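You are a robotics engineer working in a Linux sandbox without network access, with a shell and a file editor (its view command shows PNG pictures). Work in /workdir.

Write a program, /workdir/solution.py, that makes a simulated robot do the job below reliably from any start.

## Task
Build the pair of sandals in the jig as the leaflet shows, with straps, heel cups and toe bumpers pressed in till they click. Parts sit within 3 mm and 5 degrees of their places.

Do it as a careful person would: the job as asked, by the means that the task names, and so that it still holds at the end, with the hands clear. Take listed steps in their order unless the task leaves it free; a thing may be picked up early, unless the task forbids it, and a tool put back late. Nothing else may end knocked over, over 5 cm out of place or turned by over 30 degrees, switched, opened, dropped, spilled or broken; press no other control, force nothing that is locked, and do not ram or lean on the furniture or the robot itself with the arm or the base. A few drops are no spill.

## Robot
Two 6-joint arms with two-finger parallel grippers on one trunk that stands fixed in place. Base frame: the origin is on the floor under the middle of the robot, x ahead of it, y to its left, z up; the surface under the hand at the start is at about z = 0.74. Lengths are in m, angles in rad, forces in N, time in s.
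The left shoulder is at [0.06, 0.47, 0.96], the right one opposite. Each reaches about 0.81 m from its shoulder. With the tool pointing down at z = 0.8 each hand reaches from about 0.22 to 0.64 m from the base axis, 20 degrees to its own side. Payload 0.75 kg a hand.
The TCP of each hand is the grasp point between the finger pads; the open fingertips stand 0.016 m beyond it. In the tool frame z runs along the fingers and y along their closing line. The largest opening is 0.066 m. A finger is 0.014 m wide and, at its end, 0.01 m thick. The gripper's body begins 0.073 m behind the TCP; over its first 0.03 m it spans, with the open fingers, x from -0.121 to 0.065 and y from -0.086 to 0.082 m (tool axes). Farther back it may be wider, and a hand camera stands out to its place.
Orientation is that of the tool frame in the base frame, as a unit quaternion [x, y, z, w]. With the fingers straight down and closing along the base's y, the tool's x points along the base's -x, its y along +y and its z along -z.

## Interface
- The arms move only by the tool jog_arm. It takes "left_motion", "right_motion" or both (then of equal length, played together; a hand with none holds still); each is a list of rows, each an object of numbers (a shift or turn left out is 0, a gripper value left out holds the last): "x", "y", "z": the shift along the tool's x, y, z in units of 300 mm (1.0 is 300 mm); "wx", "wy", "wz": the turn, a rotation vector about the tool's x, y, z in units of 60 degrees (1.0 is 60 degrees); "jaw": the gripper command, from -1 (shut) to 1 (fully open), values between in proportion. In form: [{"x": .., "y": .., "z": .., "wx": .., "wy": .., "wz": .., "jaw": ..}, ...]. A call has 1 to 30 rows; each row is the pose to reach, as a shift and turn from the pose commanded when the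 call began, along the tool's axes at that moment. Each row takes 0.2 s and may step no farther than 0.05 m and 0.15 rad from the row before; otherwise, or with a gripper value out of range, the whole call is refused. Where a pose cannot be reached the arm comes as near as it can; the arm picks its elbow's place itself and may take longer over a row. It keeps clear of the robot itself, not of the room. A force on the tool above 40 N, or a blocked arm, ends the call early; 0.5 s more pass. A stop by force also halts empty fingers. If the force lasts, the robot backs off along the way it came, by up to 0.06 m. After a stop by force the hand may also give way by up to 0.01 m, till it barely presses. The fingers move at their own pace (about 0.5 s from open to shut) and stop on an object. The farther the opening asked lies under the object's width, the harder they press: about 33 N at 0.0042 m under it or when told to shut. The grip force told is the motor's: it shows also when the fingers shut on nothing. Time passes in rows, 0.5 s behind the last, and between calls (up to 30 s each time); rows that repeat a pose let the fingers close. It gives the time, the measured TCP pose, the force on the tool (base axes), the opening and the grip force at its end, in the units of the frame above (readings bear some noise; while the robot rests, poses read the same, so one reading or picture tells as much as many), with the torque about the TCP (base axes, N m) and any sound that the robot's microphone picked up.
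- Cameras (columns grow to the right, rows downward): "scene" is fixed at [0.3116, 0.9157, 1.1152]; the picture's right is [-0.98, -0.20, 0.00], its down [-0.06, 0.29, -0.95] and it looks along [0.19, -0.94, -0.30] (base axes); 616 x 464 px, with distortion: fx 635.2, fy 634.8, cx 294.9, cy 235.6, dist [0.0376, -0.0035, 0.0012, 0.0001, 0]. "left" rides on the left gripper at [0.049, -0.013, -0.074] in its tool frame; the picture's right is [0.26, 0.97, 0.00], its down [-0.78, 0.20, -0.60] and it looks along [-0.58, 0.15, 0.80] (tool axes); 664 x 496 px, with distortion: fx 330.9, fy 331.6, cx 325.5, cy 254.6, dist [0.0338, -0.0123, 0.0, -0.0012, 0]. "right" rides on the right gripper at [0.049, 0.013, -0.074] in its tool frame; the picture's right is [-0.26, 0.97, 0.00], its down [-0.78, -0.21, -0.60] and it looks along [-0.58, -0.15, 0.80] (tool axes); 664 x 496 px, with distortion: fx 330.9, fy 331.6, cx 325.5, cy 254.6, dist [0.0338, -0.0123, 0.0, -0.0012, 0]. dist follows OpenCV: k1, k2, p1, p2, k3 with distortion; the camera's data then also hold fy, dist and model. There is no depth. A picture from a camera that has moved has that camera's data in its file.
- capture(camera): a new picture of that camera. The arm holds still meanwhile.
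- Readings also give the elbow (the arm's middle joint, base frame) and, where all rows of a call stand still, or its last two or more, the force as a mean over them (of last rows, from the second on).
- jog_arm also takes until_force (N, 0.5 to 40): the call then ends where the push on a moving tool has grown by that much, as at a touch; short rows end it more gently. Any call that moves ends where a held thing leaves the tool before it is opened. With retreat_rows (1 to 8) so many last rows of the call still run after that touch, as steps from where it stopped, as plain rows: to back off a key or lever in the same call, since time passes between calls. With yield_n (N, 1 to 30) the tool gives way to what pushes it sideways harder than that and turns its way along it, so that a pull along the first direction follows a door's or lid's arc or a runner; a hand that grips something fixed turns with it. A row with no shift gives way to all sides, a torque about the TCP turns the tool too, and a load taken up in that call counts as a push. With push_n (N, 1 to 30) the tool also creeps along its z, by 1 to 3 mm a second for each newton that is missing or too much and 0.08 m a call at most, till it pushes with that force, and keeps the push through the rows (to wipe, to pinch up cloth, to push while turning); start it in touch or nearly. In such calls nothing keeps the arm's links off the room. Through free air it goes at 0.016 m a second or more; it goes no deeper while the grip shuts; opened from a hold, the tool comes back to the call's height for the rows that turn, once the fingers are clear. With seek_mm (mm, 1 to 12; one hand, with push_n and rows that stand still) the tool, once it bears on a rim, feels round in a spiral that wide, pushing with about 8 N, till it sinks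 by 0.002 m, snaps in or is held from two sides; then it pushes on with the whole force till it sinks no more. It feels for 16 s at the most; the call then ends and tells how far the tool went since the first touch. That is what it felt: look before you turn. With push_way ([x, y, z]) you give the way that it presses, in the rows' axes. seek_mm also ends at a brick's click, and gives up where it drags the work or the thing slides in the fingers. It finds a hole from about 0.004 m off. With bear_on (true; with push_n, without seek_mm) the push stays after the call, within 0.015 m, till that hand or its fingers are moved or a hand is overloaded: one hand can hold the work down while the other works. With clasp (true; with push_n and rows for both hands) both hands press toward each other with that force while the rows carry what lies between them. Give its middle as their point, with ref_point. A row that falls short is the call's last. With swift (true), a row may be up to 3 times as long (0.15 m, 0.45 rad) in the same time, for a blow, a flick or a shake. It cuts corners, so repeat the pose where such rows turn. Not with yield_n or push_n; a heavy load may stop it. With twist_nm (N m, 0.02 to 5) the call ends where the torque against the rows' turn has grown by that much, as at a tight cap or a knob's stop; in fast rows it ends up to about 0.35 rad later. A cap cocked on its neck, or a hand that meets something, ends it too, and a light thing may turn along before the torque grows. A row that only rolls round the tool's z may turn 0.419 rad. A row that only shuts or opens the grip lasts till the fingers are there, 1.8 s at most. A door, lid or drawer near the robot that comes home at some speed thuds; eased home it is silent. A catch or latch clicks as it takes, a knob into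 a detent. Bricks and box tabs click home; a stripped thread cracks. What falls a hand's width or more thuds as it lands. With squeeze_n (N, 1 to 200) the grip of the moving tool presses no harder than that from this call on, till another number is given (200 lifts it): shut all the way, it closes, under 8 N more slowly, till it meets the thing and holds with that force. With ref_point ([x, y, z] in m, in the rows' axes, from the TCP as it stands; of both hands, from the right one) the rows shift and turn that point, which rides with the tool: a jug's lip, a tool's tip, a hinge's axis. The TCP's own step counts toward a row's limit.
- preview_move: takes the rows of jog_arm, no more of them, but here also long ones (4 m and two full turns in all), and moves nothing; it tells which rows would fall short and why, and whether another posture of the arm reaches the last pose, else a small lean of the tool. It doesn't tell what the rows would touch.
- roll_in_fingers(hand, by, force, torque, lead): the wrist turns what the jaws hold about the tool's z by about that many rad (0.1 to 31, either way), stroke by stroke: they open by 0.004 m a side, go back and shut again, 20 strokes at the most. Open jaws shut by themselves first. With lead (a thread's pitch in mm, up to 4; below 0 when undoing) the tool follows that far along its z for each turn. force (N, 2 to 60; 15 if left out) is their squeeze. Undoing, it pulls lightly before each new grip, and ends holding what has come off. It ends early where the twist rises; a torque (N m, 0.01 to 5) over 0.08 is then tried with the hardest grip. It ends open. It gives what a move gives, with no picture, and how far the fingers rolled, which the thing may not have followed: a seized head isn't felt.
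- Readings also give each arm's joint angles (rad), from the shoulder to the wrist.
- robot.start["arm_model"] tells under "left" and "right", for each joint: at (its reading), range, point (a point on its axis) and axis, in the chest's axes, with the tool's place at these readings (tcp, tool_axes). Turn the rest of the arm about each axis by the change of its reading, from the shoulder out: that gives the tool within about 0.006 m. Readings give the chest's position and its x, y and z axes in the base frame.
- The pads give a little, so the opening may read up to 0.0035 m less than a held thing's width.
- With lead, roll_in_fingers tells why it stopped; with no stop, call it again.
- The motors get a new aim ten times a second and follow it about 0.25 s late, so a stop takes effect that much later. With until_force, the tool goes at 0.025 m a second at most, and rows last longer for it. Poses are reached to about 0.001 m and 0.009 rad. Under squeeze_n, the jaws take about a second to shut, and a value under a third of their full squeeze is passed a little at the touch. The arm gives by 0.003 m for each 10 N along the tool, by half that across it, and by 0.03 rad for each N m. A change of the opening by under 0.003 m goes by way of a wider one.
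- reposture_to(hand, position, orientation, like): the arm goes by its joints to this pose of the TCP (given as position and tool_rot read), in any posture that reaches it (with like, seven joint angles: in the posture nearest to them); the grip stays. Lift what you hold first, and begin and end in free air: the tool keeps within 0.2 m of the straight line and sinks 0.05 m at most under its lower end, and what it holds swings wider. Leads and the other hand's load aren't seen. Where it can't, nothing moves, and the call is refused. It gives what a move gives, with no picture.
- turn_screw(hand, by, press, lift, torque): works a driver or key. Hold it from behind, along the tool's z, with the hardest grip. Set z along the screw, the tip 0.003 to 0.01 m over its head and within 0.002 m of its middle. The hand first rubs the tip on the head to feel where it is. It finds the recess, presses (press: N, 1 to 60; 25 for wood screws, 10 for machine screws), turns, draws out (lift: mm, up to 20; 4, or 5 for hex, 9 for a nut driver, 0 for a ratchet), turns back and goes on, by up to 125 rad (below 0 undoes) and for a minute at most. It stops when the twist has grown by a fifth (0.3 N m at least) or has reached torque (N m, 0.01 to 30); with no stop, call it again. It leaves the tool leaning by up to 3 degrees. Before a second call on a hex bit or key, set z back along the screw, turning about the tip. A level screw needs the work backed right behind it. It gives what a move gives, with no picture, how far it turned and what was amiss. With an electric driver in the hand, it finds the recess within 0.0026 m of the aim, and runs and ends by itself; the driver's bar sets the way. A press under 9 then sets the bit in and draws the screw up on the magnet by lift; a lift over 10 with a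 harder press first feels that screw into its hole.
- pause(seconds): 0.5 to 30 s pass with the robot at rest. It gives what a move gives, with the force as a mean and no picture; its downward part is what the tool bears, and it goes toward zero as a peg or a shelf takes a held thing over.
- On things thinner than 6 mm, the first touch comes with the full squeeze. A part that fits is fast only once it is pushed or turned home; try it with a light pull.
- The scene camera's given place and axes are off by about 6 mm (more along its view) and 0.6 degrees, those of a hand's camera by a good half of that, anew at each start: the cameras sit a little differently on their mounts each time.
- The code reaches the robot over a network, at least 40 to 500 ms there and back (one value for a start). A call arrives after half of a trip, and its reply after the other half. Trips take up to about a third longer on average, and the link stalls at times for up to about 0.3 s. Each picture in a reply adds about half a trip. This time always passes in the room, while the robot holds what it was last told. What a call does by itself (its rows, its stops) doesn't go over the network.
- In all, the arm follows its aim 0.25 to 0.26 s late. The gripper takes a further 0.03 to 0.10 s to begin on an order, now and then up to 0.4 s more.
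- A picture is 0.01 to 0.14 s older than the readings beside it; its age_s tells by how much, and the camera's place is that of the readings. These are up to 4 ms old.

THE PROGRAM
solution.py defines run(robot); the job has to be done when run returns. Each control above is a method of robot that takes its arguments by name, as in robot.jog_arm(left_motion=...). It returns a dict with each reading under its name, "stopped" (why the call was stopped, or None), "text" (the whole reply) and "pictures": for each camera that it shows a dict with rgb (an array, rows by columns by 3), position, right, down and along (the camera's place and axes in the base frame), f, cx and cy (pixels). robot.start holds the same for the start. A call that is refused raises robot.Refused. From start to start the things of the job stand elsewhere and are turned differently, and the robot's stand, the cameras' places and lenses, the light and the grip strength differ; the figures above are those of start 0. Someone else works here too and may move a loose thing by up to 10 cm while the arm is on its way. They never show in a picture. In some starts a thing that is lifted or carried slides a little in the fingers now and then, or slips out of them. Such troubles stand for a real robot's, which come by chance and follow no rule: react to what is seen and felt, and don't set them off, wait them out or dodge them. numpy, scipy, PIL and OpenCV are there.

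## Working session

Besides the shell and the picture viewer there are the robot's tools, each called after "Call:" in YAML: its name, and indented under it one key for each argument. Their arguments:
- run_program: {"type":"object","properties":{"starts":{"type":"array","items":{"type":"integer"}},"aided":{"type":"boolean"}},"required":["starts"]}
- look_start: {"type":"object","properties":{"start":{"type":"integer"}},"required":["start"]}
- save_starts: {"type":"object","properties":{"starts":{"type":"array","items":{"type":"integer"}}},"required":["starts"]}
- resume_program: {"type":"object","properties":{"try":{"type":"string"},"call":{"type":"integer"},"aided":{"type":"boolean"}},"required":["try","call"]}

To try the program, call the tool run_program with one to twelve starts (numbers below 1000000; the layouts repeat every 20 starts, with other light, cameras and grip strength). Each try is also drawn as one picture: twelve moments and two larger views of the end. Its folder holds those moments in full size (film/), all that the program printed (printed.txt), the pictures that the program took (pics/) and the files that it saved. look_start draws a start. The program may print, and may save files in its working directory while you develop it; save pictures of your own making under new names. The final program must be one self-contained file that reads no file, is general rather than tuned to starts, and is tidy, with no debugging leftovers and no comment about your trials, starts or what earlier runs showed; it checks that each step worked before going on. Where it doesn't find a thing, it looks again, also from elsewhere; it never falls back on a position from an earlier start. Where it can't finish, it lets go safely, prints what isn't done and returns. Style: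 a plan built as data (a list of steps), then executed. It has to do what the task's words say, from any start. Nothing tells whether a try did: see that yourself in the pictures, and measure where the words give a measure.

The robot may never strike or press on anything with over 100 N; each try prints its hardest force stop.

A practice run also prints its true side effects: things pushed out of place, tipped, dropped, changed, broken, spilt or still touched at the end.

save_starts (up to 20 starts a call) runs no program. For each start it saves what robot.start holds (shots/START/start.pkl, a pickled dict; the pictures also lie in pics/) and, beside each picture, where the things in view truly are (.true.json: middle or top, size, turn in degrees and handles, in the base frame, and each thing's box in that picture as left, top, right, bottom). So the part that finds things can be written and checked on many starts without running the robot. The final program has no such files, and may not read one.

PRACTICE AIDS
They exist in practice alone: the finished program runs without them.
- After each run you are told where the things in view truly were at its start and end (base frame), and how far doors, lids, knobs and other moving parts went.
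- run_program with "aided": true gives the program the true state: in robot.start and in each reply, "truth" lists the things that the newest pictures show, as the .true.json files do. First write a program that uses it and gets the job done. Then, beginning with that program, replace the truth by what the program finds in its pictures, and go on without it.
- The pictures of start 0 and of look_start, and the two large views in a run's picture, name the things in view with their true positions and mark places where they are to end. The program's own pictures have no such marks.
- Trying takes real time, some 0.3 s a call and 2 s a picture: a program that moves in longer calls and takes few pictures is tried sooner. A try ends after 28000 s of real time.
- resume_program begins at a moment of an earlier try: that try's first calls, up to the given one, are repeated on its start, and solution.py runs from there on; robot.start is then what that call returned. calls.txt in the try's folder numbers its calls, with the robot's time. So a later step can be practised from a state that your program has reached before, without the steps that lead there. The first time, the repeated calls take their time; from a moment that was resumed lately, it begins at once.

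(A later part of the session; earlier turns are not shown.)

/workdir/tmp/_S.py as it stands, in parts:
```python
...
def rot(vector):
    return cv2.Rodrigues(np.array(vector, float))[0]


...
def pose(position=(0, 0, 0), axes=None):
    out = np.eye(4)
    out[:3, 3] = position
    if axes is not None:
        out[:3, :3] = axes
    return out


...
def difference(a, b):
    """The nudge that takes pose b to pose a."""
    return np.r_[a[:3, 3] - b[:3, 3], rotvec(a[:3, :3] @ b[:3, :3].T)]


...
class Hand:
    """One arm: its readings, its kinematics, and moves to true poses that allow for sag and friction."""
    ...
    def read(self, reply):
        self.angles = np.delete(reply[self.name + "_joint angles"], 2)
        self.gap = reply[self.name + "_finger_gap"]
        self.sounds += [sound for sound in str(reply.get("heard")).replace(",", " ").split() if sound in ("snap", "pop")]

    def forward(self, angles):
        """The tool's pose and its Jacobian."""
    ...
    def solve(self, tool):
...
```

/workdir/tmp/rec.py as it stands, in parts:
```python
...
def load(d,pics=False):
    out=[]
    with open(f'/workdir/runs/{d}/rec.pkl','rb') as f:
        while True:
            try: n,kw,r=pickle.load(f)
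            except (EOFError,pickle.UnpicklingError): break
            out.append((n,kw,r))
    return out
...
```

```bash
cd /workdir && cat tmp/rec.py && export OMP_NUM_THREADS=1 && cat > tmp/an1.py <<'EOF'
import sys; sys.path.insert(0,'/workdir'); sys.path.insert(0,'/workdir/tmp')
import numpy as np, build, rec
from scipy.spatial.transform import Rotation
np.set_printoptions(suppress=True, linewidth=220, precision=1)
S=build.load()
R=rec.load(sys.argv[1])
class Rb: start=R[0][2]
H={n:S.Hand(Rb,n) for n in('left','right')}
cmd={}; t=0; prev={}
for i,(name,kw,r) in enumerate(R[:int(sys.argv[2])]):
    if name=='reposture_to':
        cmd[kw['hand']]=S.pose(kw['position'],Rotation.from_quat(kw['orientation']).as_matrix())
    if name=='jog_arm':
        n='left' if 'left_motion' in kw else 'right'; m=kw[n+'_motion']; l=m[-1]
        cmd[n]=cmd[n]@S.pose(np.array([l['x'],l['y'],l['z']])*.3,S.rot(np.array([l['wx'],l['wy'],l['wz']])*np.pi/3))
        h=H[n]; h.read(r); c=h.solve(cmd[n]); T,J=h.forward(h.angles)
        d=S.difference(T,cmd[n])
        dq=(h.angles-prev.get(n,h.angles))*1000; prev[n]=h.angles
        print(i,n[0],'rows %2d'%len(m),'extra %.2f'%(r['time']-t-.2*len(m)),R[i-1][0][:3],'q-c',(h.angles-c)*1000,'cart',d[:3]*1000,d[3:]*1000,'dq',dq.round(0), r['stopped'] or '')
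    t=r.get('time',t)
print(R[13][2]['text'])
EOF
python tmp/an1.py 010_start0 80
```

```text
import pickle,cv2,numpy as np
def load(d,pics=False):
    out=[]
    with open(f'/workdir/runs/{d}/rec.pkl','rb') as f:
        while True:
            try: n,kw,r=pickle.load(f)
            except (EOFError,pickle.UnpicklingError): break
            out.append((n,kw,r))
    return out
def shot(r,c=None):
    c=c or list(r['pictures'])[0]
    p=r['pictures'][c]; return dict(p,rgb=cv2.imdecode(p['rgb'],1))
4 l rows  8 extra 4.10 cap q-c [ 8.1 24.6 -0.4  0.5  3.5  6.9] cart [-0.9 -2.8 -8.4] [12.3 24.7 -1.1] dq [0. 0. 0. 0. 0. 0.] 
7 r rows  8 extra 5.60 cap q-c [ 3.9 18.5 -0.7  0.9  3.9  2. ] cart [-0.1  1.3 -5.2] [-2.8 21.6  2. ] dq [0. 0. 0. 0. 0. 0.] 
9 r rows  5 extra 2.50 cap q-c [ 4.9 10.9  8.1  1.3  5.1  7.2] cart [-3.   1.7 -6.3] [-1.7 24.5 -2.3] dq [ -45.  207. -220.  -16.   14.  -44.] 
11 r rows  7 extra 1.90 cap q-c [-6.1 20.   0.9  0.6 -3.  -7.8] cart [ 1.8 -0.8 -5.4] [-6.9 15.9  1.3] dq [ 300. -328.  344.   12.  -28.  295.] 
13 l rows 12 extra 1.70 cap q-c [ -7.6  13.   13.2   4.    6.6 -10.3] cart [ -3.9   8.4 -10.9] [22.1 25.7  0.7] dq [ 230.  760. -365. -142. -525.  307.] 
15 l rows  3 extra 1.60 cap q-c [-7.6  9.6  1.5  3.5  3.  -6.5] cart [ 0.1  4.7 -5.6] [ 9.1 11.8  3.8] dq [ 16.   1.  27.  -8. -30.  19.] 
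16 l rows  3 extra 0.80 jog q-c [-5.6 11.5 10.6  0.4  9.8 -7.2] cart [-3.9  7.9 -9.3] [23.7 22.5  0.2] dq [  2.  34.  -9.  -7. -19.   2.] 
17 l rows  3 extra 1.00 jog q-c [-5.6 12.5  3.6  1.4 12.8 -4.2] cart [-2.6  6.6 -8.1] [20.6 20.7  4.1] dq [ 0.  1. -7.  1.  3.  3.] 
19 l rows  3 extra 1.70 cap q-c [-5.6 43.   7.6 -0.9  9.9  5.2] cart [ -6.4  10.4 -25.1] [41.  43.4 11.6] dq [  0. -42.  -5.  11.  58. -12.] 
20 l rows  7 extra 0.80 jog q-c [ -7.   20.7   2.7   5.1  10.3 -10.7] cart [ -1.    7.3 -13.8] [26.9 22.8 -0.3] dq [ 197.  297. -597.   -7.  323.  227.] 
22 l rows  4 extra 1.80 cap q-c [-8.1 15.   4.3  5.7  6.9 -4.3] cart [ -0.    6.8 -10.7] [19.1 19.2  6.8] dq [  1.   5.  14.  -2. -18.  12.] 
24 l rows  5 extra 1.70 cap q-c [-3.2 13.7 11.9  0.8 -8.  -1.9] cart [ -1.2   4.5 -11.8] [14.2 11.2  0.2] dq [  6.   0.   0.  -7. -10.  -2.] 
26 l rows  5 extra 1.60 cap q-c [ -6.6  14.3   1.8   6.7   4.6 -10.1] cart [-0.1  5.  -9.5] [15.2 16.8 -0.6] dq [ -7.   4. -23.  11.  29. -12.] 
28 l rows  4 extra 1.80 cap q-c [-4.8 17.2 -7.5  1.8 11.6 -3.9] cart [ 0.2  4.4 -8.4] [17.4 13.1  3.5] dq [  5.  19.   9. -13. -26.  19.] 
29 l rows  1 extra 0.90 jog q-c [ 6.3 35.  -3.2 -2.1  7.4  8.9] cart [ -6.6   3.4 -20.2] [31.1 21.4  3. ] dq [ 0. -3.  8.  0. -8.  0.] 
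30 l rows  3 extra 0.90 jog q-c [ 4.3 35.   0.8 -2.1  1.4  7.9] cart [ -5.7   4.1 -21.3] [29.5 20.5  2.9] dq [-2.  0.  4.  0. -6. -1.] 
31 l rows  3 extra 0.80 jog q-c [ 4.4 47.7  6.4  2.3  2.1  1.1] cart [ -8.    5.8 -31.1] [43.9 34.8 -2.3] dq [  0. -32. -12.   2.  40.  -9.] 
33 l rows  2 extra 1.60 cap q-c [ 3.5 45.3  6.2  1.8 -0.1  2.6] cart [ -6.8   5.2 -29.5] [40.  31.7 -0.6] dq [ 0. -9. -2.  0.  6.  0.] 
34 l rows 11 extra 0.80 jog q-c [ 9.8 26.7  3.  -3.8 -2.4 13.5] cart [ -2.9  -2.  -11.4] [16.6 19.6  1.4] dq [-260. -876. 1051.   28. -211. -271.] 
35 r rows 12 extra 0.80 jog q-c [ -6.2  11.5  10.    7.8   3.2 -13.1] cart [-4.6 -5.2 -8. ] [-10.6  23.4   1.2] dq [ 126.  861. -340. -159. -664.  269.] 
37 r rows  4 extra 1.70 cap q-c [-4.2  7.9 13.5  4.5 -0.9 -5.1] cart [-5.2 -4.9 -6.9] [-9.  18.9 -2.3] dq [  2.  61.  -7. -19. -45.  31.] 
38 r rows  3 extra 0.90 jog q-c [-3.2  9.9  7.5  1.5  8.1  0.9] cart [-4.8 -4.8 -6.6] [-13.   21.8  -5.8] dq [ 1.  2. -6. -3.  9.  6.] 
40 r rows  3 extra 2.00 cap q-c [-2.1 36.1  9.3  1.1  5.4  2.1] cart [ -8.8  -6.6 -19.2] [-26.4  43.3  -5.3] dq [  2. -41.  -7.  12.  70. -21.] 
41 r rows  6 extra 0.80 jog q-c [-4.5  6.6 22.3 -1.5 -4.   0.3] cart [-4.1 -7.7 -9.6] [-18.3  17.   -3.7] dq [ 218.  140. -309.   -2.  157.  143.] 
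43 r rows  5 extra 1.80 cap q-c [-9.2  7.6 10.1  7.8 -2.9 -9. ] cart [-0.7 -5.7 -6.8] [-6.8 14.8 -4.3] dq [ -5.  25. -17.  12.  -2. -21.] 
45 r rows  5 extra 1.70 cap q-c [-4.6 14.5  5.3  5.7  7.8 -1.9] cart [-3.2 -5.5 -9.2] [-16.6  22.4  -6.4] dq [ 9.  5. -2. -5. 10. 16.] 
47 r rows  5 extra 1.60 cap q-c [-7.   8.8  4.1  6.9  2.  -7.6] cart [-0.7 -4.4 -5.9] [-7.6 14.2 -3.4] dq [ -7. -12.   4.   5. -17. -13.] 
49 r rows  5 extra 1.90 cap q-c [-6.4  8.9  3.3  5.2 -0.4 -6.5] cart [-0.2 -3.8 -5.6] [-6.1 11.1 -2.8] dq [ 3.  5.  1. -3.  3.  7.] 
51 r rows  5 extra 1.60 cap q-c [-7.7 11.3  5.9  2.9 -0.  -6.6] cart [-0.5 -5.5 -7.5] [-11.3  13.6  -2.7] dq [-2.  2.  4. -2.  2.  0.] 
53 r rows  3 extra 1.70 cap q-c [-6.5  7.9  3.3  2.5  7.2 -6.3] cart [-0.8 -5.2 -5.2] [-12.6  13.9  -2.3] dq [  2.  17.   0.  -2. -16.   6.] 
54 r rows  1 extra 0.70 jog q-c [ 3.3  4.8  0.1  2.9  3.7 -4.3] cart [-2.6  0.3 -2.6] [-5.1  7.4  5.6] dq [ 0.  7.  0.  0. -8.  3.] 
55 r rows  3 extra 1.00 jog q-c [ 3.3 11.8  0.1  0.9  3.7  2.7] cart [-3.4 -0.9 -6.2] [-10.2  11.5  -0.2] dq [ 0.  7.  0. -2.  0.  7.] 
56 r rows  3 extra 0.70 jog q-c [ 0.3 44.1  1.1  2.3  9.9  2.9] cart [ -7.1  -6.4 -23.6] [-37.1  40.4  -4.5] dq [ -2. -35. -18.   9.  59.  -9.] 
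58 r rows 13 extra 2.80 cap q-c [ 3.6  8.3 12.5 -1.8  3.8  3. ] cart [-7.5  1.4 -6.5] [-0.1 24.8  2.5] dq [ -775.  -307.   587.   288.  -332. -1417.] 
60 r rows 10 extra 1.60 cap q-c [-2.6 21.9 14.3 -0.6 -1.4 -0.5] cart [ -3.   -1.7 -10.8] [-9.6 33.4 -2. ] dq [ 257. -580.   44. -134.  676.  831.] 
62 r rows 10 extra 2.90 cap q-c [ 2.2 -2.  20.7 -4.1 -3.5  0.7] cart [-7.8  0.3 -4. ] [-3.2 15.3  4.1] dq [-258.  578.  -44.  127. -676. -831.] 
64 r rows  3 extra 1.60 cap q-c [-5.   5.1 15.  -5.7  3.2 -1.7] cart [-7.9 -2.7 -5.7] [-3.8 23.   1.4] dq [ 10.  40.  -9.   2. -24.  35.] 
65 r rows  2 extra 0.70 jog q-c [ 3.4  2.2  1.8  1.7  2.8 -7.4] cart [-1.8  1.6 -1.4] [0.2 6.  9.7] dq [ -3.  21.   5.  17. -38. -28.] 
66 r rows  1 extra 1.60 jog q-c [ -1.5   3.8   2.4 -15.2  10.4  15.1] cart [-4.  -1.8 -2.6] [-5.7 17.8 -3.2] dq [ 15.   4.   2. -28.   8.  44.] 
67 r rows  2 extra 0.80 jog q-c [  9.6  25.   -0.3 -11.2  19.4  19.9] cart [ -8.7   3.7 -11. ] [-0.  45.6  1.5] dq [-21.  -4.  -3.  25.   2. -35.] 
68 r rows  3 extra 1.00 jog q-c [ 9.6 23.  -0.3 -8.2 17.4 12.9] cart [ -7.8   3.9 -10.1] [ 0.2 41.   5.8] dq [ 0. -2.  0.  3. -2. -7.] 
70 r rows  3 extra 1.50 cap q-c [  8.6  29.8   1.1 -14.7  10.9  19.5] cart [ -7.6   2.4 -13.3] [-4.7 43.7  1.7] dq [ -1. -69. -16. -22.  72.  31.] 
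71 r rows 13 extra 0.80 jog q-c [ -7.1  12.2  -2.7   6.   11.9 -14.1] cart [-0.4 -4.5 -6. ] [-13.6  17.7   3. ] dq [ 769.  298. -573. -269.  312. 1328.] 
73 r rows  5 extra 2.50 cap q-c [ -2.3  11.9 -16.8   5.4  20.6  -7.9] cart [ 0.3 -0.6 -2.1] [-9.6 13.3  1. ] dq [  2.  19.  -8. -21.  -5.  30.] 
75 r rows  5 extra 1.80 cap q-c [-0.6  5.6 -7.1 -0.8 15.3  2.8] cart [-0.6 -1.4 -1.3] [-10.1   8.9  -4.2] dq [ -2.  -7.  15.  -9. -14.   9.] 
77 r rows  5 extra 1.60 cap q-c [ -1.1  10.  -14.1   4.   25.   -0. ] cart [-1.  -1.4 -2. ] [-13.   16.3  -5.3] dq [ -1.  11. -20.   7.  16.  -9.] 
79 r rows  5 extra 1.70 cap q-c [  1.1   8.2 -14.9  -1.   19.5   0. ] cart [ 0.   0.1 -0.6] [-10.4   7.5  -0.4] dq [  8.  -5.  12. -24. -18.  12.] 
time: 26.8
left_position: [0.4665, 0.1406, 0.7842]
left_tool_rot: [0.012, 0.994, -0.015, 0.106]
left_contact_force: [-3.7, 3.2, 0.6]
left_torque: [-0.01, 0.06, 0.01]
left_finger_gap: 0.066
left_finger_force: 0.0
left_joint angles: [0.726, 0.709, 0.0, 1.464, -0.161, 0.798, 0.803]
left_elbow: [0.2388, 0.3125, 1.1492]
right_position: [0.2877, -0.3488, 0.999]
right_tool_rot: [0.035, 0.999, 0.036, -0.011]
right_contact_force: [3.0, 1.4, 0.0]
right_torque: [-0.02, -0.05, 0.02]
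right_finger_gap: 0.066
right_finger_force: 0.0
right_joint angles: [0.431, -0.319, 0.0, 2.114, 0.077, 1.339, 0.485]
right_elbow: [0.026, -0.4868, 1.2639]
left joints allow a turn about the tool's z of: [3.84, -2.269]
chest position: [-0.0006, 0.0, 0.9595]
chest axes: [[1.0, 0.0, 0.0], [0.0, 1.0, 0.0], [0.0, 0.0, 1.0]]
```

```bash
cd /workdir && ls runs/008_start1 runs/009_start1 tmp; export OMP_NUM_THREADS=1; python tmp/an1.py 008_start1 75 2>&1 | cut -c1-170 | head -80
```

```text
runs/008_start1:
calls.txt
film
film.png
pics
printed.txt
rec.pkl
solution.py

runs/009_start1:
calls.txt
film
film.png
pics
printed.txt
rec.pkl
solution.py

tmp:
_S.py
an1.py
ba1.pkl
ba1.py
cal1.py
cal2.py
cmd.pkl
cmd.py
exp1.py
exp2.py
fing.py
fit.pkl
fit.py
geo.py
ld.py
m1.png
m2.png
montage.py
mounts.pkl
off.py
rec.py
src_v1
t1.py
t2.py
t3.py
t4.py
t5.py
t6.py
6 l rows  2 extra 1.70 pau q-c [ 1.9 15.8 -2.5  5.9  9.9 -6. ] cart [-3.2  1.3 -8.5] [16.  18.3 -2. ] dq [0. 0. 0. 0. 0. 0.] 
7 l rows  2 extra 0.80 jog q-c [ 1.9 15.8 -0.5  5.9  9.9 -6. ] cart [-3.7  1.7 -9.1] [17.5 19.7 -2. ] dq [0. 0. 2. 0. 0. 0.] 
8 l rows  2 extra 0.70 jog q-c [ 1.9 15.8 -0.5  5.9  9.9 -6. ] cart [-3.7  1.7 -9.1] [17.5 19.7 -2. ] dq [0. 0. 0. 0. 0. 0.] 
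9 l rows  2 extra 0.80 jog q-c [ 1.9 15.8 -0.5  5.9  9.9 -6. ] cart [-3.7  1.7 -9.1] [17.5 19.7 -2. ] dq [0. 0. 0. 0. 0. 0.] 
10 l rows  1 extra 0.70 jog q-c [ 1.9 18.9  1.2  4.7  5.4 -4. ] cart [ -3.7   1.7 -11.1] [17.5 19.7 -2. ] dq [0. 0. 0. 0. 0. 0.] 
11 l rows  1 extra 0.80 jog q-c [ 1.9 22.   2.9  3.6  6.9 -2.1] cart [ -4.3   2.7 -13.3] [22.3 23.  -0.3] dq [0. 0. 0. 0. 6. 0.] 
12 l rows  1 extra 0.70 jog q-c [ 1.9 25.   4.6  2.4  5.4 -0.2] cart [ -4.6   3.3 -15.4] [24.6 24.6  0.5] dq [0. 0. 0. 0. 3. 0.] 
13 l rows  1 extra 0.80 jog q-c [ 1.9 28.   6.4  2.3  4.9  1.7] cart [ -5.1   3.8 -17.6] [27.2 27.4  2.1] dq [0. 0. 0. 1. 4. 0.] 
14 l rows  1 extra 0.70 jog q-c [ 1.9 31.   6.2  3.1  5.3  3.6] cart [ -5.5   4.  -19.2] [28.4 30.1  4.3] dq [ 0.  0. -2.  2.  5.  0.] 
15 l rows  1 extra 0.80 jog q-c [ 1.9 33.9  8.1  2.   5.7  3.4] cart [ -6.    4.9 -21.3] [33.  32.9  3.9] dq [ 0.  0.  0.  0.  5. -2.] 
16 l rows  1 extra 0.80 jog q-c [ 1.9 36.8 10.   2.9  6.1  4.3] cart [ -6.8   5.5 -23.6] [36.1 37.   5.2] dq [ 0.  0.  0.  2.  5. -1.] 
17 l rows  1 extra 0.70 jog q-c [ 1.9 39.7 11.   3.8  6.5  4.2] cart [ -7.3   6.  -25.5] [38.7 40.4  5.5] dq [ 0.  0. -1.  2.  5. -2.] 
18 l rows  1 extra 0.80 jog q-c [ 1.9 38.6 13.   2.7  5.8  2.1] cart [ -7.4   6.2 -25.4] [40.2 40.   2.9] dq [ 0. -4.  0.  0.  4. -4.] 
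19 l rows  1 extra 0.70 jog q-c [ 1.9 38.4 13.1  2.6  6.1  2.9] cart [ -7.4   6.2 -25.4] [40.2 40.   3.7] dq [ 0. -3. -2.  1.  5. -1.] 
20 l rows  1 extra 0.80 jog q-c [ 1.9 37.2 13.3  3.5  5.5  2.8] cart [ -7.3   5.9 -24.8] [38.3 39.5  3.8] dq [ 0. -4. -2.  2.  4. -2.] 
21 l rows  1 extra 0.70 jog q-c [ 1.9 37.  13.4  2.5  7.7  2.7] cart [ -7.4   6.3 -24.8] [40.8 40.1  3.8] dq [ 0. -3. -2.  0.  7. -2.] 
22 l rows  1 extra 0.70 jog q-c [ 1.9 34.2 10.3  5.5 10.5  0.8] cart [ -7.2   5.6 -22.5] [37.2 39.6  4.1] dq [ 0.  0. -1.  2. -2.  0.] 
23 l rows  1 extra 0.80 jog q-c [ 1.9 31.4  8.1  6.6 11.1 -1.1] cart [ -6.8   4.9 -20.4] [34.1 37.4  2.9] dq [ 0.  0.  0.  0. -4.  0.] 
24 l rows  1 extra 0.80 jog q-c [ 0.9 28.6  6.   7.7  8.8 -2.9] cart [ -5.7   4.1 -18.2] [28.6 33.6  2. ] dq [-1.  0.  0.  0. -7.  0.] 
25 l rows  1 extra 0.70 jog q-c [ 0.9 25.7  4.   6.8 12.5 -4.8] cart [ -5.3   4.2 -16.1] [29.  31.7  0.9] dq [ 0.  0.  0. -2. -1.  0.] 
26 l rows  1 extra 0.70 jog q-c [ 0.9 20.8  2.   4.9  8.1 -6.7] cart [ -3.8   2.7 -12.6] [22.4 23.3 -2.9] dq [ 0. -2.  0. -3. -9.  0.] 
27 l rows  1 extra 1.50 jog q-c [ 0.9 17.9  0.1  6.   7.7 -8.6] cart [ -3.3   1.9 -10.4] [18.4 20.5 -4.3] dq [ 0.  0.  0.  0. -5.  0.] 
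28 l rows  1 extra 0.80 jog q-c [ 0.9 15.  -0.8  5.1  6.3 -6.4] cart [-2.6  1.3 -8.4] [14.4 16.5 -3. ] dq [ 0.  0.  1. -2. -6.  4.] 
29 l rows  1 extra 0.70 jog q-c [ 0.9 12.  -2.6  4.3  5.9 -7.3] cart [-1.8  0.7 -6.2] [11.3 12.4 -4.3] dq [ 0.  0.  0. -2. -5.  1.] 
30 l rows  1 extra 0.80 jog q-c [ 0.9 11.  -2.4  5.4  5.4 -7.2] cart [-1.9  0.5 -5.7] [ 9.7 12.4 -3.8] dq [ 0.  2.  2.  0. -5.  2.] 
31 l rows  1 extra 0.80 jog q-c [ 0.9 11.  -4.1  4.6  7.9 -7.1] cart [-1.7  0.6 -5.2] [10.9 12.  -3.4] dq [ 0.  3.  0. -2. -2.  2.] 
32 l rows  1 extra 0.70 jog q-c [ 0.9 11.9 -3.8  5.7  7.4 -7. ] cart [-1.9  0.6 -5.8] [10.7 13.3 -2.9] dq [ 0.  4.  2.  0. -5.  2.] 
33 l rows  1 extra 0.80 jog q-c [ 0.9 11.8 -5.5  5.9  8.9 -8. ] cart [-1.8  0.4 -5.3] [10.8 13.1 -3.2] dq [ 0.  3.  0. -1. -3.  1.] 
34 l rows  1 extra 0.70 jog q-c [ 0.9 12.7 -5.1  7.1  7.4 -7.9] cart [-1.9  0.3 -6. ] [ 9.8 13.9 -3. ] dq [ 0.  4.  2.  0. -6.  2.] 
35 l rows  1 extra 0.80 jog q-c [ 0.9 12.5 -6.6  6.3  8.8 -7.8] cart [-1.6  0.2 -5.4] [10.1 13.  -2.9] dq [ 0.  3.  0. -2. -3.  2.] 
36 l rows  1 extra 0.70 jog q-c [ 0.9 11.4 -5.1  5.5  8.2 -6.7] cart [-1.7  0.4 -5.2] [10.1 12.3 -2.4] dq [ 0.  2.  3. -2. -5.  3.] 
37 l rows  1 extra 0.70 jog q-c [ 0.9 12.2 -4.5  4.7  8.6 -4.6] cart [-1.9  0.8 -5.8] [11.2 12.9 -0.6] dq [ 0.  4.  2. -2. -4.  4.] 
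38 l rows  1 extra 0.80 jog q-c [ 0.9 11.9 -3.9  4.9  6.  -4.6] cart [-1.7  0.5 -5.8] [ 9.2 11.9 -1.2] dq [ 0.  3.  2. -1. -7.  2.] 
39 l rows  1 extra 0.80 jog q-c [ 0.9 12.7 -4.3  6.2  7.4 -5.5] cart [-2.   0.6 -6.2] [10.2 13.7 -1.1] dq [ 0.  4.  1.  0. -3.  1.] 
40 l rows  1 extra 0.70 jog q-c [ 0.9 12.4 -5.6  7.4  7.7 -7.5] cart [-1.9  0.2 -5.7] [ 9.2 13.6 -2.2] dq [ 0.  3.  0.  0. -4.  0.] 
41 l rows  1 extra 0.80 jog q-c [ 0.9 13.1 -4.8  6.7  9.  -7.4] cart [-2.2  0.8 -6.3] [11.8 14.7 -2.1] dq [ 0.  4.  2. -2. -3.  2.] 
42 l rows  1 extra 0.70 jog q-c [ 0.9 12.7 -6.   5.9  7.3 -7.4] cart [-1.6  0.3 -5.6] [ 9.7 12.3 -2.9] dq [ 0.  3.  0. -2. -6.  2.] 
43 l rows  1 extra 0.80 jog q-c [ 0.9 13.4 -2.2  5.2  6.6 -7.3] cart [-2.4  1.2 -7.1] [12.8 14.4 -3.4] dq [ 0.  4.  5. -2. -5.  2.] 
44 l rows  1 extra 0.70 jog q-c [ 0.9 13.  -3.3  5.5  5.8 -8.3] cart [-2.1  0.8 -6.6] [11.3 13.2 -4.4] dq [ 0.  3.  0. -1. -5.  1.] 
45 l rows  1 extra 0.80 jog q-c [ 0.9 13.6 -4.3  6.8  5.  -6.3] cart [-2.   0.4 -6.6] [ 8.9 13.3 -2. ] dq [ 0.  4.  0.  0. -5.  4.] 
46 l rows  1 extra 0.70 jog q-c [ 0.9 17.  -1.3  5.5  1.8 -4.3] cart [-2.6  1.  -9.2] [11.2 15.1 -1.7] dq [0. 0. 2. 0. 1. 0.] 
47 l rows  1 extra 1.50 jog q-c [ 0.9 20.4 -0.2  4.2 -0.4 -2.3] cart [ -2.8   1.4 -11.3] [12.8 16.2 -1.2] dq [0. 0. 0. 0. 2. 0.] 
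48 l rows  1 extra 0.80 jog q-c [ 0.9 23.7  1.   2.9  2.3 -0.4] cart [ -3.5   2.6 -13.5] [18.4 19.9  0.9] dq [0. 0. 0. 0. 7. 0.] 
49 l rows  1 extra 0.70 jog q-c [ 0.9 27.1  2.2  2.7  3.   1.6] cart [ -4.1   3.3 -15.7] [21.8 23.1  2.8] dq [0. 0. 0. 1. 5. 0.] 
50 l rows  1 extra 0.80 jog q-c [ 0.9 30.4  3.4  1.4  2.7  3.5] cart [ -4.5   4.  -17.8] [25.  25.2  3.9] dq [0. 0. 0. 0. 4. 0.] 
51 l rows  1 extra 0.70 jog q-c [ 0.9 33.7  4.7  2.2  1.4  3.5] cart [ -5.    4.4 -20. ] [26.9 28.1  3.8] dq [ 0.  0.  0.  2.  3. -2.] 
52 l rows  1 extra 0.80 jog q-c [ 0.9 36.9  6.1  2.9  3.   3.4] cart [ -5.9   5.2 -22.3] [31.1 32.6  4.6] dq [ 0.  0.  0.  2.  6. -2.] 
53 l rows  1 extra 0.70 jog q-c [ 0.9 40.2  7.5  1.7  1.6  5.4] cart [ -6.2   5.7 -24.3] [33.5 34.2  5.5] dq [0. 0. 0. 0. 3. 0.] 
54 l rows  1 extra 0.80 jog q-c [ 0.9 39.4  8.9  2.5  1.2  4.3] cart [ -6.4   5.8 -24.4] [33.6 34.9  4.7] dq [ 0. -4.  0.  2.  4. -3.] 
55 l rows  1 extra 0.70 jog q-c [ 0.9 39.5 10.4  1.3 -0.2  4.2] cart [ -6.4   6.  -24.8] [34.4 34.5  3.7] dq [ 0. -3.  0.  0.  3. -2.] 
56 l rows  1 extra 0.80 jog q-c [ 0.9 38.7  9.9  1.1  2.4  4.1] cart [ -6.4   6.2 -24.3] [35.6 34.9  4.2] dq [ 0. -4. -2.  1.  7. -2.] 
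57 l rows  1 extra 0.80 jog q-c [ 0.9 38.8 11.5  1.9  1.9  5. ] cart [ -6.8   6.4 -24.9] [35.7 36.3  5.3] dq [ 0. -3.  0.  2.  4. -1.] 
58 l rows  1 extra 0.70 jog q-c [ 3.8 32.4 14.7  2.3  2.2  3.7] cart [ -8.    5.3 -22.4] [33.7 34.6  1.4] dq [ 0. -2. -5.  2.  3. -6.] 
59 l rows  1 extra 0.80 jog q-c [ 6.7 28.  16.   0.7  1.3  7.4] cart [ -8.7   3.9 -20.4] [30.5 31.   1. ] dq [ 0.  0. -7.  0.  2. -1.] 
60 l rows  1 extra 0.70 jog q-c [ 3.5 23.5 14.3  2.   3.5  3.1] cart [ -7.1   4.5 -17.6] [28.1 29.1  1.3] dq [ -6.   0. -10.   3.   5.  -9.] 
61 l rows  1 extra 0.80 jog q-c [ 5.4 19.  18.8  0.4  0.6  3.7] cart [ -7.9   4.  -16.4] [26.5 26.4 -1.5] dq [-1.  0. -4.  0.  0. -4.] 
62 l rows  1 extra 0.70 jog q-c [ 4.2 14.5 17.3  0.8  1.6  3.4] cart [ -6.9   3.7 -13.5] [22.7 23.2 -0.3] dq [ -4.   0. -10.   2.   4.  -5.] 
63 l rows  1 extra 0.80 jog q-c [ 4.1 11.9 14.9  1.1  1.6  5. ] cart [ -6.1   2.9 -11.4] [18.2 20.   1.6] dq [ -3.   2. -11.   2.   3.  -3.] 
64 l rows  1 extra 0.70 jog q-c [ 4.9 10.2 18.6  1.5  0.6  5.7] cart [ -7.    3.  -11.7] [18.4 21.2  1.2] dq [-2.  3. -5.  2.  2. -4.] 
65 l rows  1 extra 0.80 jog q-c [ 3.7  9.5 17.3  0.9  2.5  5.3] cart [ -6.3   3.5 -11. ] [18.9 20.6  2.3] dq [ -4.   4. -10.   1.   5.  -5.] 
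66 l rows  1 extra 0.70 jog q-c [ 3.5 11.8 17.2  1.3  1.3  2.9] cart [ -6.4   3.5 -12.2] [20.1 21.7  0.1] dq [-3.  7. -9.  2.  2. -7.] 
67 l rows  1 extra 0.80 jog q-c [ 6.3 12.1 15.1  1.6  5.1  3.5] cart [ -7.4   2.5 -11.9] [21.2 22.9 -0.9] dq [  0.   5. -11.   2.   7.  -4.] 
68 l rows  1 extra 0.80 jog q-c [ 5.  14.2 12.2  2.   4.8  3.1] cart [ -6.5   2.4 -12.2] [20.3 22.6  0. ] dq [ -4.   7. -12.   2.   3.  -5.] 
69 l rows  1 extra 0.70 jog q-c [ 4.8 14.4 12.3  1.4  3.5  4.6] cart [ -6.3   2.4 -12.3] [19.3 21.6  1.1] dq [-3.  5. -9.  1.  2. -3.] 
70 l rows  1 extra 0.70 jog q-c [ 2.  19.2  3.2  3.   6.8  0.1] cart [ -4.3   2.4 -12.3] [19.3 21.6  1.1] dq [0. 0. 0. 0. 0. 0.] 
71 l rows  1 extra 0.80 jog q-c [-0.7 24.1 -5.9  4.6  8.1 -4.5] cart [ -2.    2.1 -12.2] [17.7 20.5  0.6] dq [ 0.  0.  0.  0. -2.  0.] 
72 l rows  1 extra 0.80 jog q-c [-3.5 28.8 -5.8  6.3  8.3 -8.1] cart [ -1.7   3.6 -14.9] [21.6 25.   0.7] dq [ 0.  0.  9.  0. -3.  1.] 
73 l rows  1 extra 0.70 jog q-c [-4.3 31.5 -5.7  6.9  7.5 -8.7] cart [ -1.7   4.  -16.4] [22.8 26.9  1. ] dq [ 2. -2.  9. -1. -4.  4.] 
74 l rows  1 extra 0.80 jog q-c [-6.1 36.2 -4.4  6.5  5.6 -8.3] cart [ -1.5   5.3 -19.3] [25.8 29.6  2.5] dq [ 1.  0. 10. -2. -5.  5.] 
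time: 21.1
left_position: [0.4647, 0.1037, 0.8305]
left_tool_rot: [0.001, 0.987, 0.014, 0.161]
left_contact_force: [0.4, -1.0, -0.3]
left_torque: [-0.02, -0.07, 0.01]
left_finger_gap: 0.0661
left_finger_force: 0.0
left_joint angles: [0.827, 0.686, 0.0, 1.349, -0.318, 0.929, 0.993]
left_elbow: [0.219, 0.298, 1.1513]
right_position: [0.4163, -0.2039, 0.837]
right_tool_rot: [-0.001, 0.997, -0.013, 0.072]
```

```bash
cd /workdir && export OMP_NUM_THREADS=1 && cat > tmp/an2.py <<'EOF'
import sys; sys.path.insert(0,'/workdir'); sys.path.insert(0,'/workdir/tmp')
import numpy as np, build, rec
from scipy.spatial.transform import Rotation
np.set_printoptions(suppress=True, linewidth=220, precision=1)
S=build.load()
R=rec.load(sys.argv[1])
class Rb: start=R[0][2]
H={n:S.Hand(Rb,n) for n in('left','right')}
cmd={}; t=0; prev={}
want=list(map(int,sys.argv[2:]))
for i,(name,kw,r) in enumerate(R[:max(want)+1]):
    if name=='reposture_to':
        cmd[kw['hand']]=S.pose(kw['position'],Rotation.from_quat(kw['orientation']).as_matrix())
    if name=='jog_arm':
        n='left' if 'left_motion' in kw else 'right'; m=kw[n+'_motion']
        rows=[cmd[n]]+[cmd[n]@S.pose(np.array([l['x'],l['y'],l['z']])*.3,S.rot(np.array([l['wx'],l['wy'],l['wz']])*np.pi/3)) for l in m]
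        cmd[n]=rows[-1]
        h=H[n]; q0=h.angles; h.read(r); c=h.solve(cmd[n])
        if i in want:
            print('call',i,n,'force',r[n+'_contact_force'],r[n+'_torque'],'t',r['time'],[l for l in r['text'].split('\n') if ':' not in l[:22]])
            print('   q0 ',(q0-c)*1000)
            for w in rows: print('   row',(h.solve(w)-c)*1000, S.difference(w,cmd[n])*1000)
            print('   q1 ',(h.angles-c)*1000)
EOF
python tmp/an2.py 010_start0 22 24 26 28 45 47 65 66 67
```

```text
call 22 left force [-2.3, 3.8, 1.0] [-0.07, 0.05, 0.01] t 39.1 ["left joints allow a turn about the tool's z of: [4.014, -1.92]"]
   q0  [ -9.1  10.   -9.7   7.7  24.9 -16.3]
   row [ -2.1 -10.7 -12.4   2.6  14.6  -5.5] [ 2.1 -1.2  9.9 -6.8 -3.9 -0.1]
   row [-15.1  -6.7 -16.8   7.5   7.3  -4.1] [  8.7   1.6   9.  -16.3  -4.2  14.5]
   row [-15.1  -6.7 -16.8   7.5   7.3  -4.1] [  8.7   1.6   9.  -16.3  -4.2  14.5]
   row [-1.3 -2.2 -1.3  1.4  2.5 -1.3] [ 0.6  0.2  1.6 -1.2  0.3  0.8]
   row [0. 0. 0. 0. 0. 0.] [0. 0. 0. 0. 0. 0.]
   q1  [-8.1 15.   4.3  5.7  6.9 -4.3]
call 24 left force [1.2, -0.9, -0.1] [0.03, 0.07, -0.02] t 41.8 ["left joints allow a turn about the tool's z of: [4.014, -1.92]"]
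   q0  [-9.2 13.7 11.9  7.8  2.   0.1]
   row [-1.1 -1.3  7.6  2.1 -4.9  4.4] [-0.4  1.  -1.6 -1.   2.9  5.2]
   row [-13.9 -35.4 -11.6   6.8   6.9 -13.7] [  9.9  -1.2  24.8 -32.9 -19.3   3.6]
   row [-15.1 -37.6 -17.    7.6  12.6 -17.6] [ 10.8  -1.3  27.7 -34.  -20.3   2.2]
   row [-15.1 -37.6 -17.    7.6  12.6 -17.6] [ 10.8  -1.3  27.7 -34.  -20.3   2.2]
   row [-1.3 -2.1 -1.3  1.3  2.5 -1.3] [ 0.6  0.2  1.6 -1.2  0.3  0.9]
   row [0. 0. 0. 0. 0. 0.] [0. 0. 0. 0. 0. 0.]
   q1  [-3.2 13.7 11.9  0.8 -8.  -1.9]
call 26 left force [-0.8, 1.3, 0.8] [0.06, 0.06, -0.03] t 44.4 ["left joints allow a turn about the tool's z of: [4.014, -1.92]"]
   q0  [  0.4  10.3  24.8  -4.3 -24.4   1.9]
   row [  3.7  -3.4  12.8  -5.1 -16.4   3.8] [-1.1 -1.2 -1.4 -4.  -7.1 -4.2]
   row [-11.6 -35.3 -11.6   3.7   2.6 -14.3] [  9.7  -2.4  25.  -34.5 -24.1  -0.9]
   row [-15.  -36.2 -19.3   7.7  13.4 -17.6] [ 10.9  -1.4  27.6 -34.2 -20.4   2.1]
   row [-15.  -36.2 -19.3   7.7  13.4 -17.6] [ 10.9  -1.4  27.6 -34.2 -20.4   2.1]
   row [-1.3 -2.  -1.5  1.3  2.6 -1.3] [ 0.6  0.2  1.6 -1.2  0.3  0.8]
   row [0. 0. 0. 0. 0. 0.] [0. 0. 0. 0. 0. 0.]
   q1  [ -6.6  14.3   1.8   6.7   4.6 -10.1]
call 28 left force [0.1, 0.3, 1.6] [0.03, -0.08, 0.04] t 47.0 ["left joints allow a turn about the tool's z of: [4.014, -1.92]"]
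   q0  [ -9.8  -1.8 -16.5  14.8  37.6 -22.9]
   row [ -3.2 -16.  -18.2   8.1  33.  -12.8] [ 1.6 -0.5 14.3 -2.1  3.3 -1.2]
   row [ -3.  -12.1 -15.3   8.5  32.3 -12.4] [ 0.6  0.5 11.   2.5  7.3 -1.1]
   row [-1.9 -7.9 -9.5  5.5 20.4 -8. ] [ 0.4  0.3  7.   1.6  4.6 -0.7]
   row [-0.8 -3.4 -3.9  2.4  8.7 -3.4] [ 0.2  0.1  3.   0.7  2.  -0.3]
   row [0. 0. 0. 0. 0. 0.] [0. 0. 0. 0. 0. 0.]
   q1  [-4.8 17.2 -7.5  1.8 11.6 -3.9]
call 45 right force [-2.1, -1.8, 0.7] [-0.04, 0.06, -0.01] t 73.3 ["right joints allow a turn about the tool's z of: [2.094, -3.84]"]
   q0  [-13.6   9.5   7.3  10.7  -2.2 -17.9]
   row [-4.4  1.9 -2.8  2.8  0.7 -8.9] [ 1.6 -1.  -0.3  0.5  1.1  2.8]
   row [ -4.1 -25.2  -3.2   3.1   5.6  -6.8] [  4.2   1.7  13.9  16.7 -14.8   0.5]
   row [ -4.  -30.7 -15.2   7.5  10.1  -3.8] [  6.6   5.1  20.2  28.9 -21.3  -5. ]
   row [ -4.  -30.7 -15.2   7.5  10.1  -3.8] [  6.6   5.1  20.2  28.9 -21.3  -5. ]
   row [-1.3 -2.6 -1.3  1.3  2.8 -1.3] [ 0.6 -0.1  1.6  1.3 -0.1 -1. ]
   row [0. 0. 0. 0. 0. 0.] [0. 0. 0. 0. 0. 0.]
   q1  [-4.6 14.5  5.3  5.7  7.8 -1.9]
call 47 right force [1.9, -0.4, 1.1] [-0.04, 0.08, -0.03] t 75.9 ["right joints allow a turn about the tool's z of: [2.094, -3.84]"]
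   q0  [-0.  20.8  0.1  1.9 19.   5.4]
   row [ 4.5  6.3 -5.1 -3.8 11.3  7.3] [ -2.2   0.2  -2.1 -10.3   6.5  -1.5]
   row [-10.7 -25.7  -4.    4.9   9.4  -8.7] [  6.1  -1.   14.3  15.5 -12.4  -5.4]
   row [-13.8 -30.9  -3.7   7.9   8.3 -12.9] [  7.5  -1.3  17.   20.9 -15.2  -5.9]
   row [-13.8 -30.9  -3.7   7.9   8.3 -12.9] [  7.5  -1.3  17.   20.9 -15.2  -5.9]
   row [-1.3 -2.6 -1.3  1.3  2.8 -1.3] [ 0.6 -0.1  1.6  1.3 -0.2 -0.9]
   row [0. 0. 0. 0. 0. 0.] [0. 0. 0. 0. 0. 0.]
   q1  [-7.   8.8  4.1  6.9  2.  -7.6]
call 65 right force [0.2, 0.2, 1.6] [0.03, 0.04, 0.01] t 104.7 ["right joints allow a turn about the tool's z of: [3.491, -2.443]"]
   q0  [  6.4 -18.8  -3.2 -15.3  40.8  20.6]
   row [ 11.4 -23.9 -18.2  -9.6  37.7  22.3] [ 4.4  5.2 12.7  4.  -3.   1.9]
   row [ 0.6 -7.3 -1.8 -3.1 11.4  4.7] [-0.1  0.4  3.   0.8  2.6 -0. ]
   row [0. 0. 0. 0. 0. 0.] [0. 0. 0. 0. 0. 0.]
   q1  [ 3.4  2.2  1.8  1.7  2.8 -7.4]
call 66 right force [-2.9, -0.5, 1.8] [-0.01, -0.07, 0.04] t 106.5 ["right joints allow a turn about the tool's z of: [3.491, -2.618]"]
   q0  [-16.5  -0.2   0.4  12.8   2.4 -28.9]
   row [-19.9  -2.4  -1.4  11.2  -0.4 -21.5] [ 1.8 -7.1  1.4  3.2 -6.3 -7.7]
   row [0. 0. 0. 0. 0. 0.] [0. 0. 0. 0. 0. 0.]
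   q1  [ -1.5   3.8   2.4 -15.2  10.4  15.1]
call 67 right force [-0.2, 0.5, -2.7] [-0.02, -0.06, 0.0] t 107.7 ["right joints allow a turn about the tool's z of: [3.491, -2.443]"]
   q0  [ 30.6  29.    2.7 -36.2  17.4  54.9]
   row [ 32.2  25.2   0.3 -21.1   6.9  39.8] [ -7.3  11.6 -11.   -4.9  36.2  10.6]
   row [  8.5   0.9   0.5 -12.8   4.3  19. ] [-1.6  2.5 -0.8 -3.6  7.6  0.5]
   row [0. 0. 0. 0. 0. 0.] [0. 0. 0. 0. 0. 0.]
   q1  [  9.6  25.   -0.3 -11.2  19.4  19.9]
```

```bash
cd /workdir && export OMP_NUM_THREADS=1 && cat > tmp/an3.py <<'EOF'
import sys; sys.path.insert(0,'/workdir'); sys.path.insert(0,'/workdir/tmp')
import numpy as np, build, rec
from scipy.spatial.transform import Rotation
np.set_printoptions(suppress=True, linewidth=220, precision=1)
S=build.load()
def table(run,limit=10**9):
    R=rec.load(run)
    class Rb: start=R[0][2]
    H={n:S.Hand(Rb,n) for n in('left','right')}
    cmd={}; t=0; prev={}; out=[]
    for i,(name,kw,r) in enumerate(R[:limit]):
        n=None
        if name=='reposture_to':
            n=kw['hand']; cmd[n]=S.pose(kw['position'],Rotation.from_quat(kw['orientation']).as_matrix()); m=[]; rows=[cmd[n]]
        if name=='jog_arm':
            n='left' if 'left_motion' in kw else 'right'; m=kw[n+'_motion']
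            if n not in cmd: continue
            rows=[cmd[n]]+[cmd[n]@S.pose(np.array([l['x'],l['y'],l['z']])*.3,S.rot(np.array([l['wx'],l['wy'],l['wz']])*np.pi/3)) for l in m]
            cmd[n]=rows[-1]
        if n:
            h=H[n]; h.read(r); c=h.solve(cmd[n]); T,J=h.forward(h.angles)
            w=np.r_[r[n+'_contact_force'],r[n+'_torque']]
            out.append(dict(i=i,n=n,rows=rows,extra=r['time']-t-.2*len(m),after=R[i-1][0][:3],q=h.angles,c=c,J=J,tau=J.T@w,w=w,T=T,cmd=cmd[n],stopped=r['stopped'] or 'out of reach' in r['text'],h=h,gap=h.gap))
            if out[-1]['stopped']: cmd[n]=T
        t=r.get('time',t)
    return out
if __name__=='__main__':
    D=[d for d in table('008_start1') if d['n']=='left']
    for j in range(6):
        E=[d for d in D if 8<=d['i']<=46 or 66<=d['i']<=0]
        x=np.array([d['tau'][j] for d in E]); y=np.array([d['q'][j]-d['c'][j] for d in E])
        p=np.polyfit(y,x,1); print(j,p,np.std(x-np.polyval(p,y)),np.std(x), 'centre',-p[1]/p[0]*1000)
    for d in D[:70:3]: print(d['i'],(d['q']-d['c'])*1000,np.round(d['tau'],2).tolist())
EOF
python tmp/an3.py
```

```text
0 [-18.1   0.1] 0.24624349871560222 0.24640366007571152 centre 6.1159016730155535
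1 [82.8 -1.9] 0.3150555646477624 0.8802407815682688 centre 22.648358380768727
2 [97.1 -0.3] 0.4200857703587399 0.7496043545739517 centre 2.9110033211383213
3 [-43.5   0.2] 0.1027352214871978 0.12284776229156144 centre 5.064093940208354
4 [35.2 -0.3] 0.24019812903845286 0.2502269135285906 centre 8.707322501940192
5 [6.5 0. ] 0.02097606951813451 0.03486246200645282 centre -1.6484755976897212
1 [ 1.9 10.8 -3.5  6.9  9.9 -8. ] [-0.02, -0.61, -0.7, -0.1, -0.26, -0.04]
8 [ 1.9 15.8 -0.5  5.9  9.9 -6. ] [-0.51, -0.42, -0.25, -0.19, 0.01, -0.03]
11 [ 1.9 22.   2.9  3.6  6.9 -2.1] [-0.12, 0.48, 0.91, 0.06, 0.45, -0.01]
14 [ 1.9 31.   6.2  3.1  5.3  3.6] [0.11, 1.35, 1.22, 0.21, 0.39, 0.04]
17 [ 1.9 39.7 11.   3.8  6.5  4.2] [0.49, 1.1, 0.89, 0.24, 0.18, 0.02]
20 [ 1.9 37.2 13.3  3.5  5.5  2.8] [-0.14, 1.0, 0.44, 0.08, -0.08, 0.05]
23 [ 1.9 31.4  8.1  6.6 11.1 -1.1] [-0.04, 0.87, 0.93, 0.1, 0.43, 0.01]
26 [ 0.9 20.8  2.   4.9  8.1 -6.7] [-0.14, -0.46, -0.9, -0.16, -0.45, -0.04]
29 [ 0.9 12.  -2.6  4.3  5.9 -7.3] [0.67, -0.6, -0.75, 0.05, -0.33, -0.06]
32 [ 0.9 11.9 -3.8  5.7  7.4 -7. ] [0.2, -0.78, -0.7, -0.05, -0.21, -0.03]
35 [ 0.9 12.5 -6.6  6.3  8.8 -7.8] [0.17, -1.09, -0.98, -0.1, -0.28, -0.04]
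38 [ 0.9 11.9 -3.9  4.9  6.  -4.6] [0.15, -0.94, -0.94, -0.06, -0.33, 0.01]
41 [ 0.9 13.1 -4.8  6.7  9.  -7.4] [0.46, -1.37, -1.23, -0.08, -0.43, -0.07]
44 [ 0.9 13.  -3.3  5.5  5.8 -8.3] [0.28, -1.25, -1.14, -0.07, -0.38, -0.01]
47 [ 0.9 20.4 -0.2  4.2 -0.4 -2.3] [0.04, -1.03, -0.99, -0.13, -0.38, -0.02]
50 [ 0.9 30.4  3.4  1.4  2.7  3.5] [0.03, 0.62, 0.08, 0.06, -0.18, 0.04]
53 [ 0.9 40.2  7.5  1.7  1.6  5.4] [0.25, 0.94, -0.21, 0.09, -0.52, 0.03]
56 [ 0.9 38.7  9.9  1.1  2.4  4.1] [-0.2, 1.23, 0.63, 0.12, -0.02, 0.08]
59 [ 6.7 28.  16.   0.7  1.3  7.4] [0.32, 1.19, 1.51, 0.31, 0.63, 0.05]
62 [ 4.2 14.5 17.3  0.8  1.6  3.4] [0.04, 0.55, 1.69, 0.21, 1.03, 0.02]
65 [ 3.7  9.5 17.3  0.9  2.5  5.3] [-0.23, 0.58, 2.0, 0.15, 1.27, 0.02]
68 [ 5.  14.2 12.2  2.   4.8  3.1] [0.09, 0.96, 2.25, 0.25, 1.33, 0.01]
71 [-0.7 24.1 -5.9  4.6  8.1 -4.5] [0.72, -0.71, -1.06, 0.02, -0.55, -0.03]
74 [-6.1 36.2 -4.4  6.5  5.6 -8.3] [0.47, -0.68, -1.83, -0.06, -1.13, -0.0]
```

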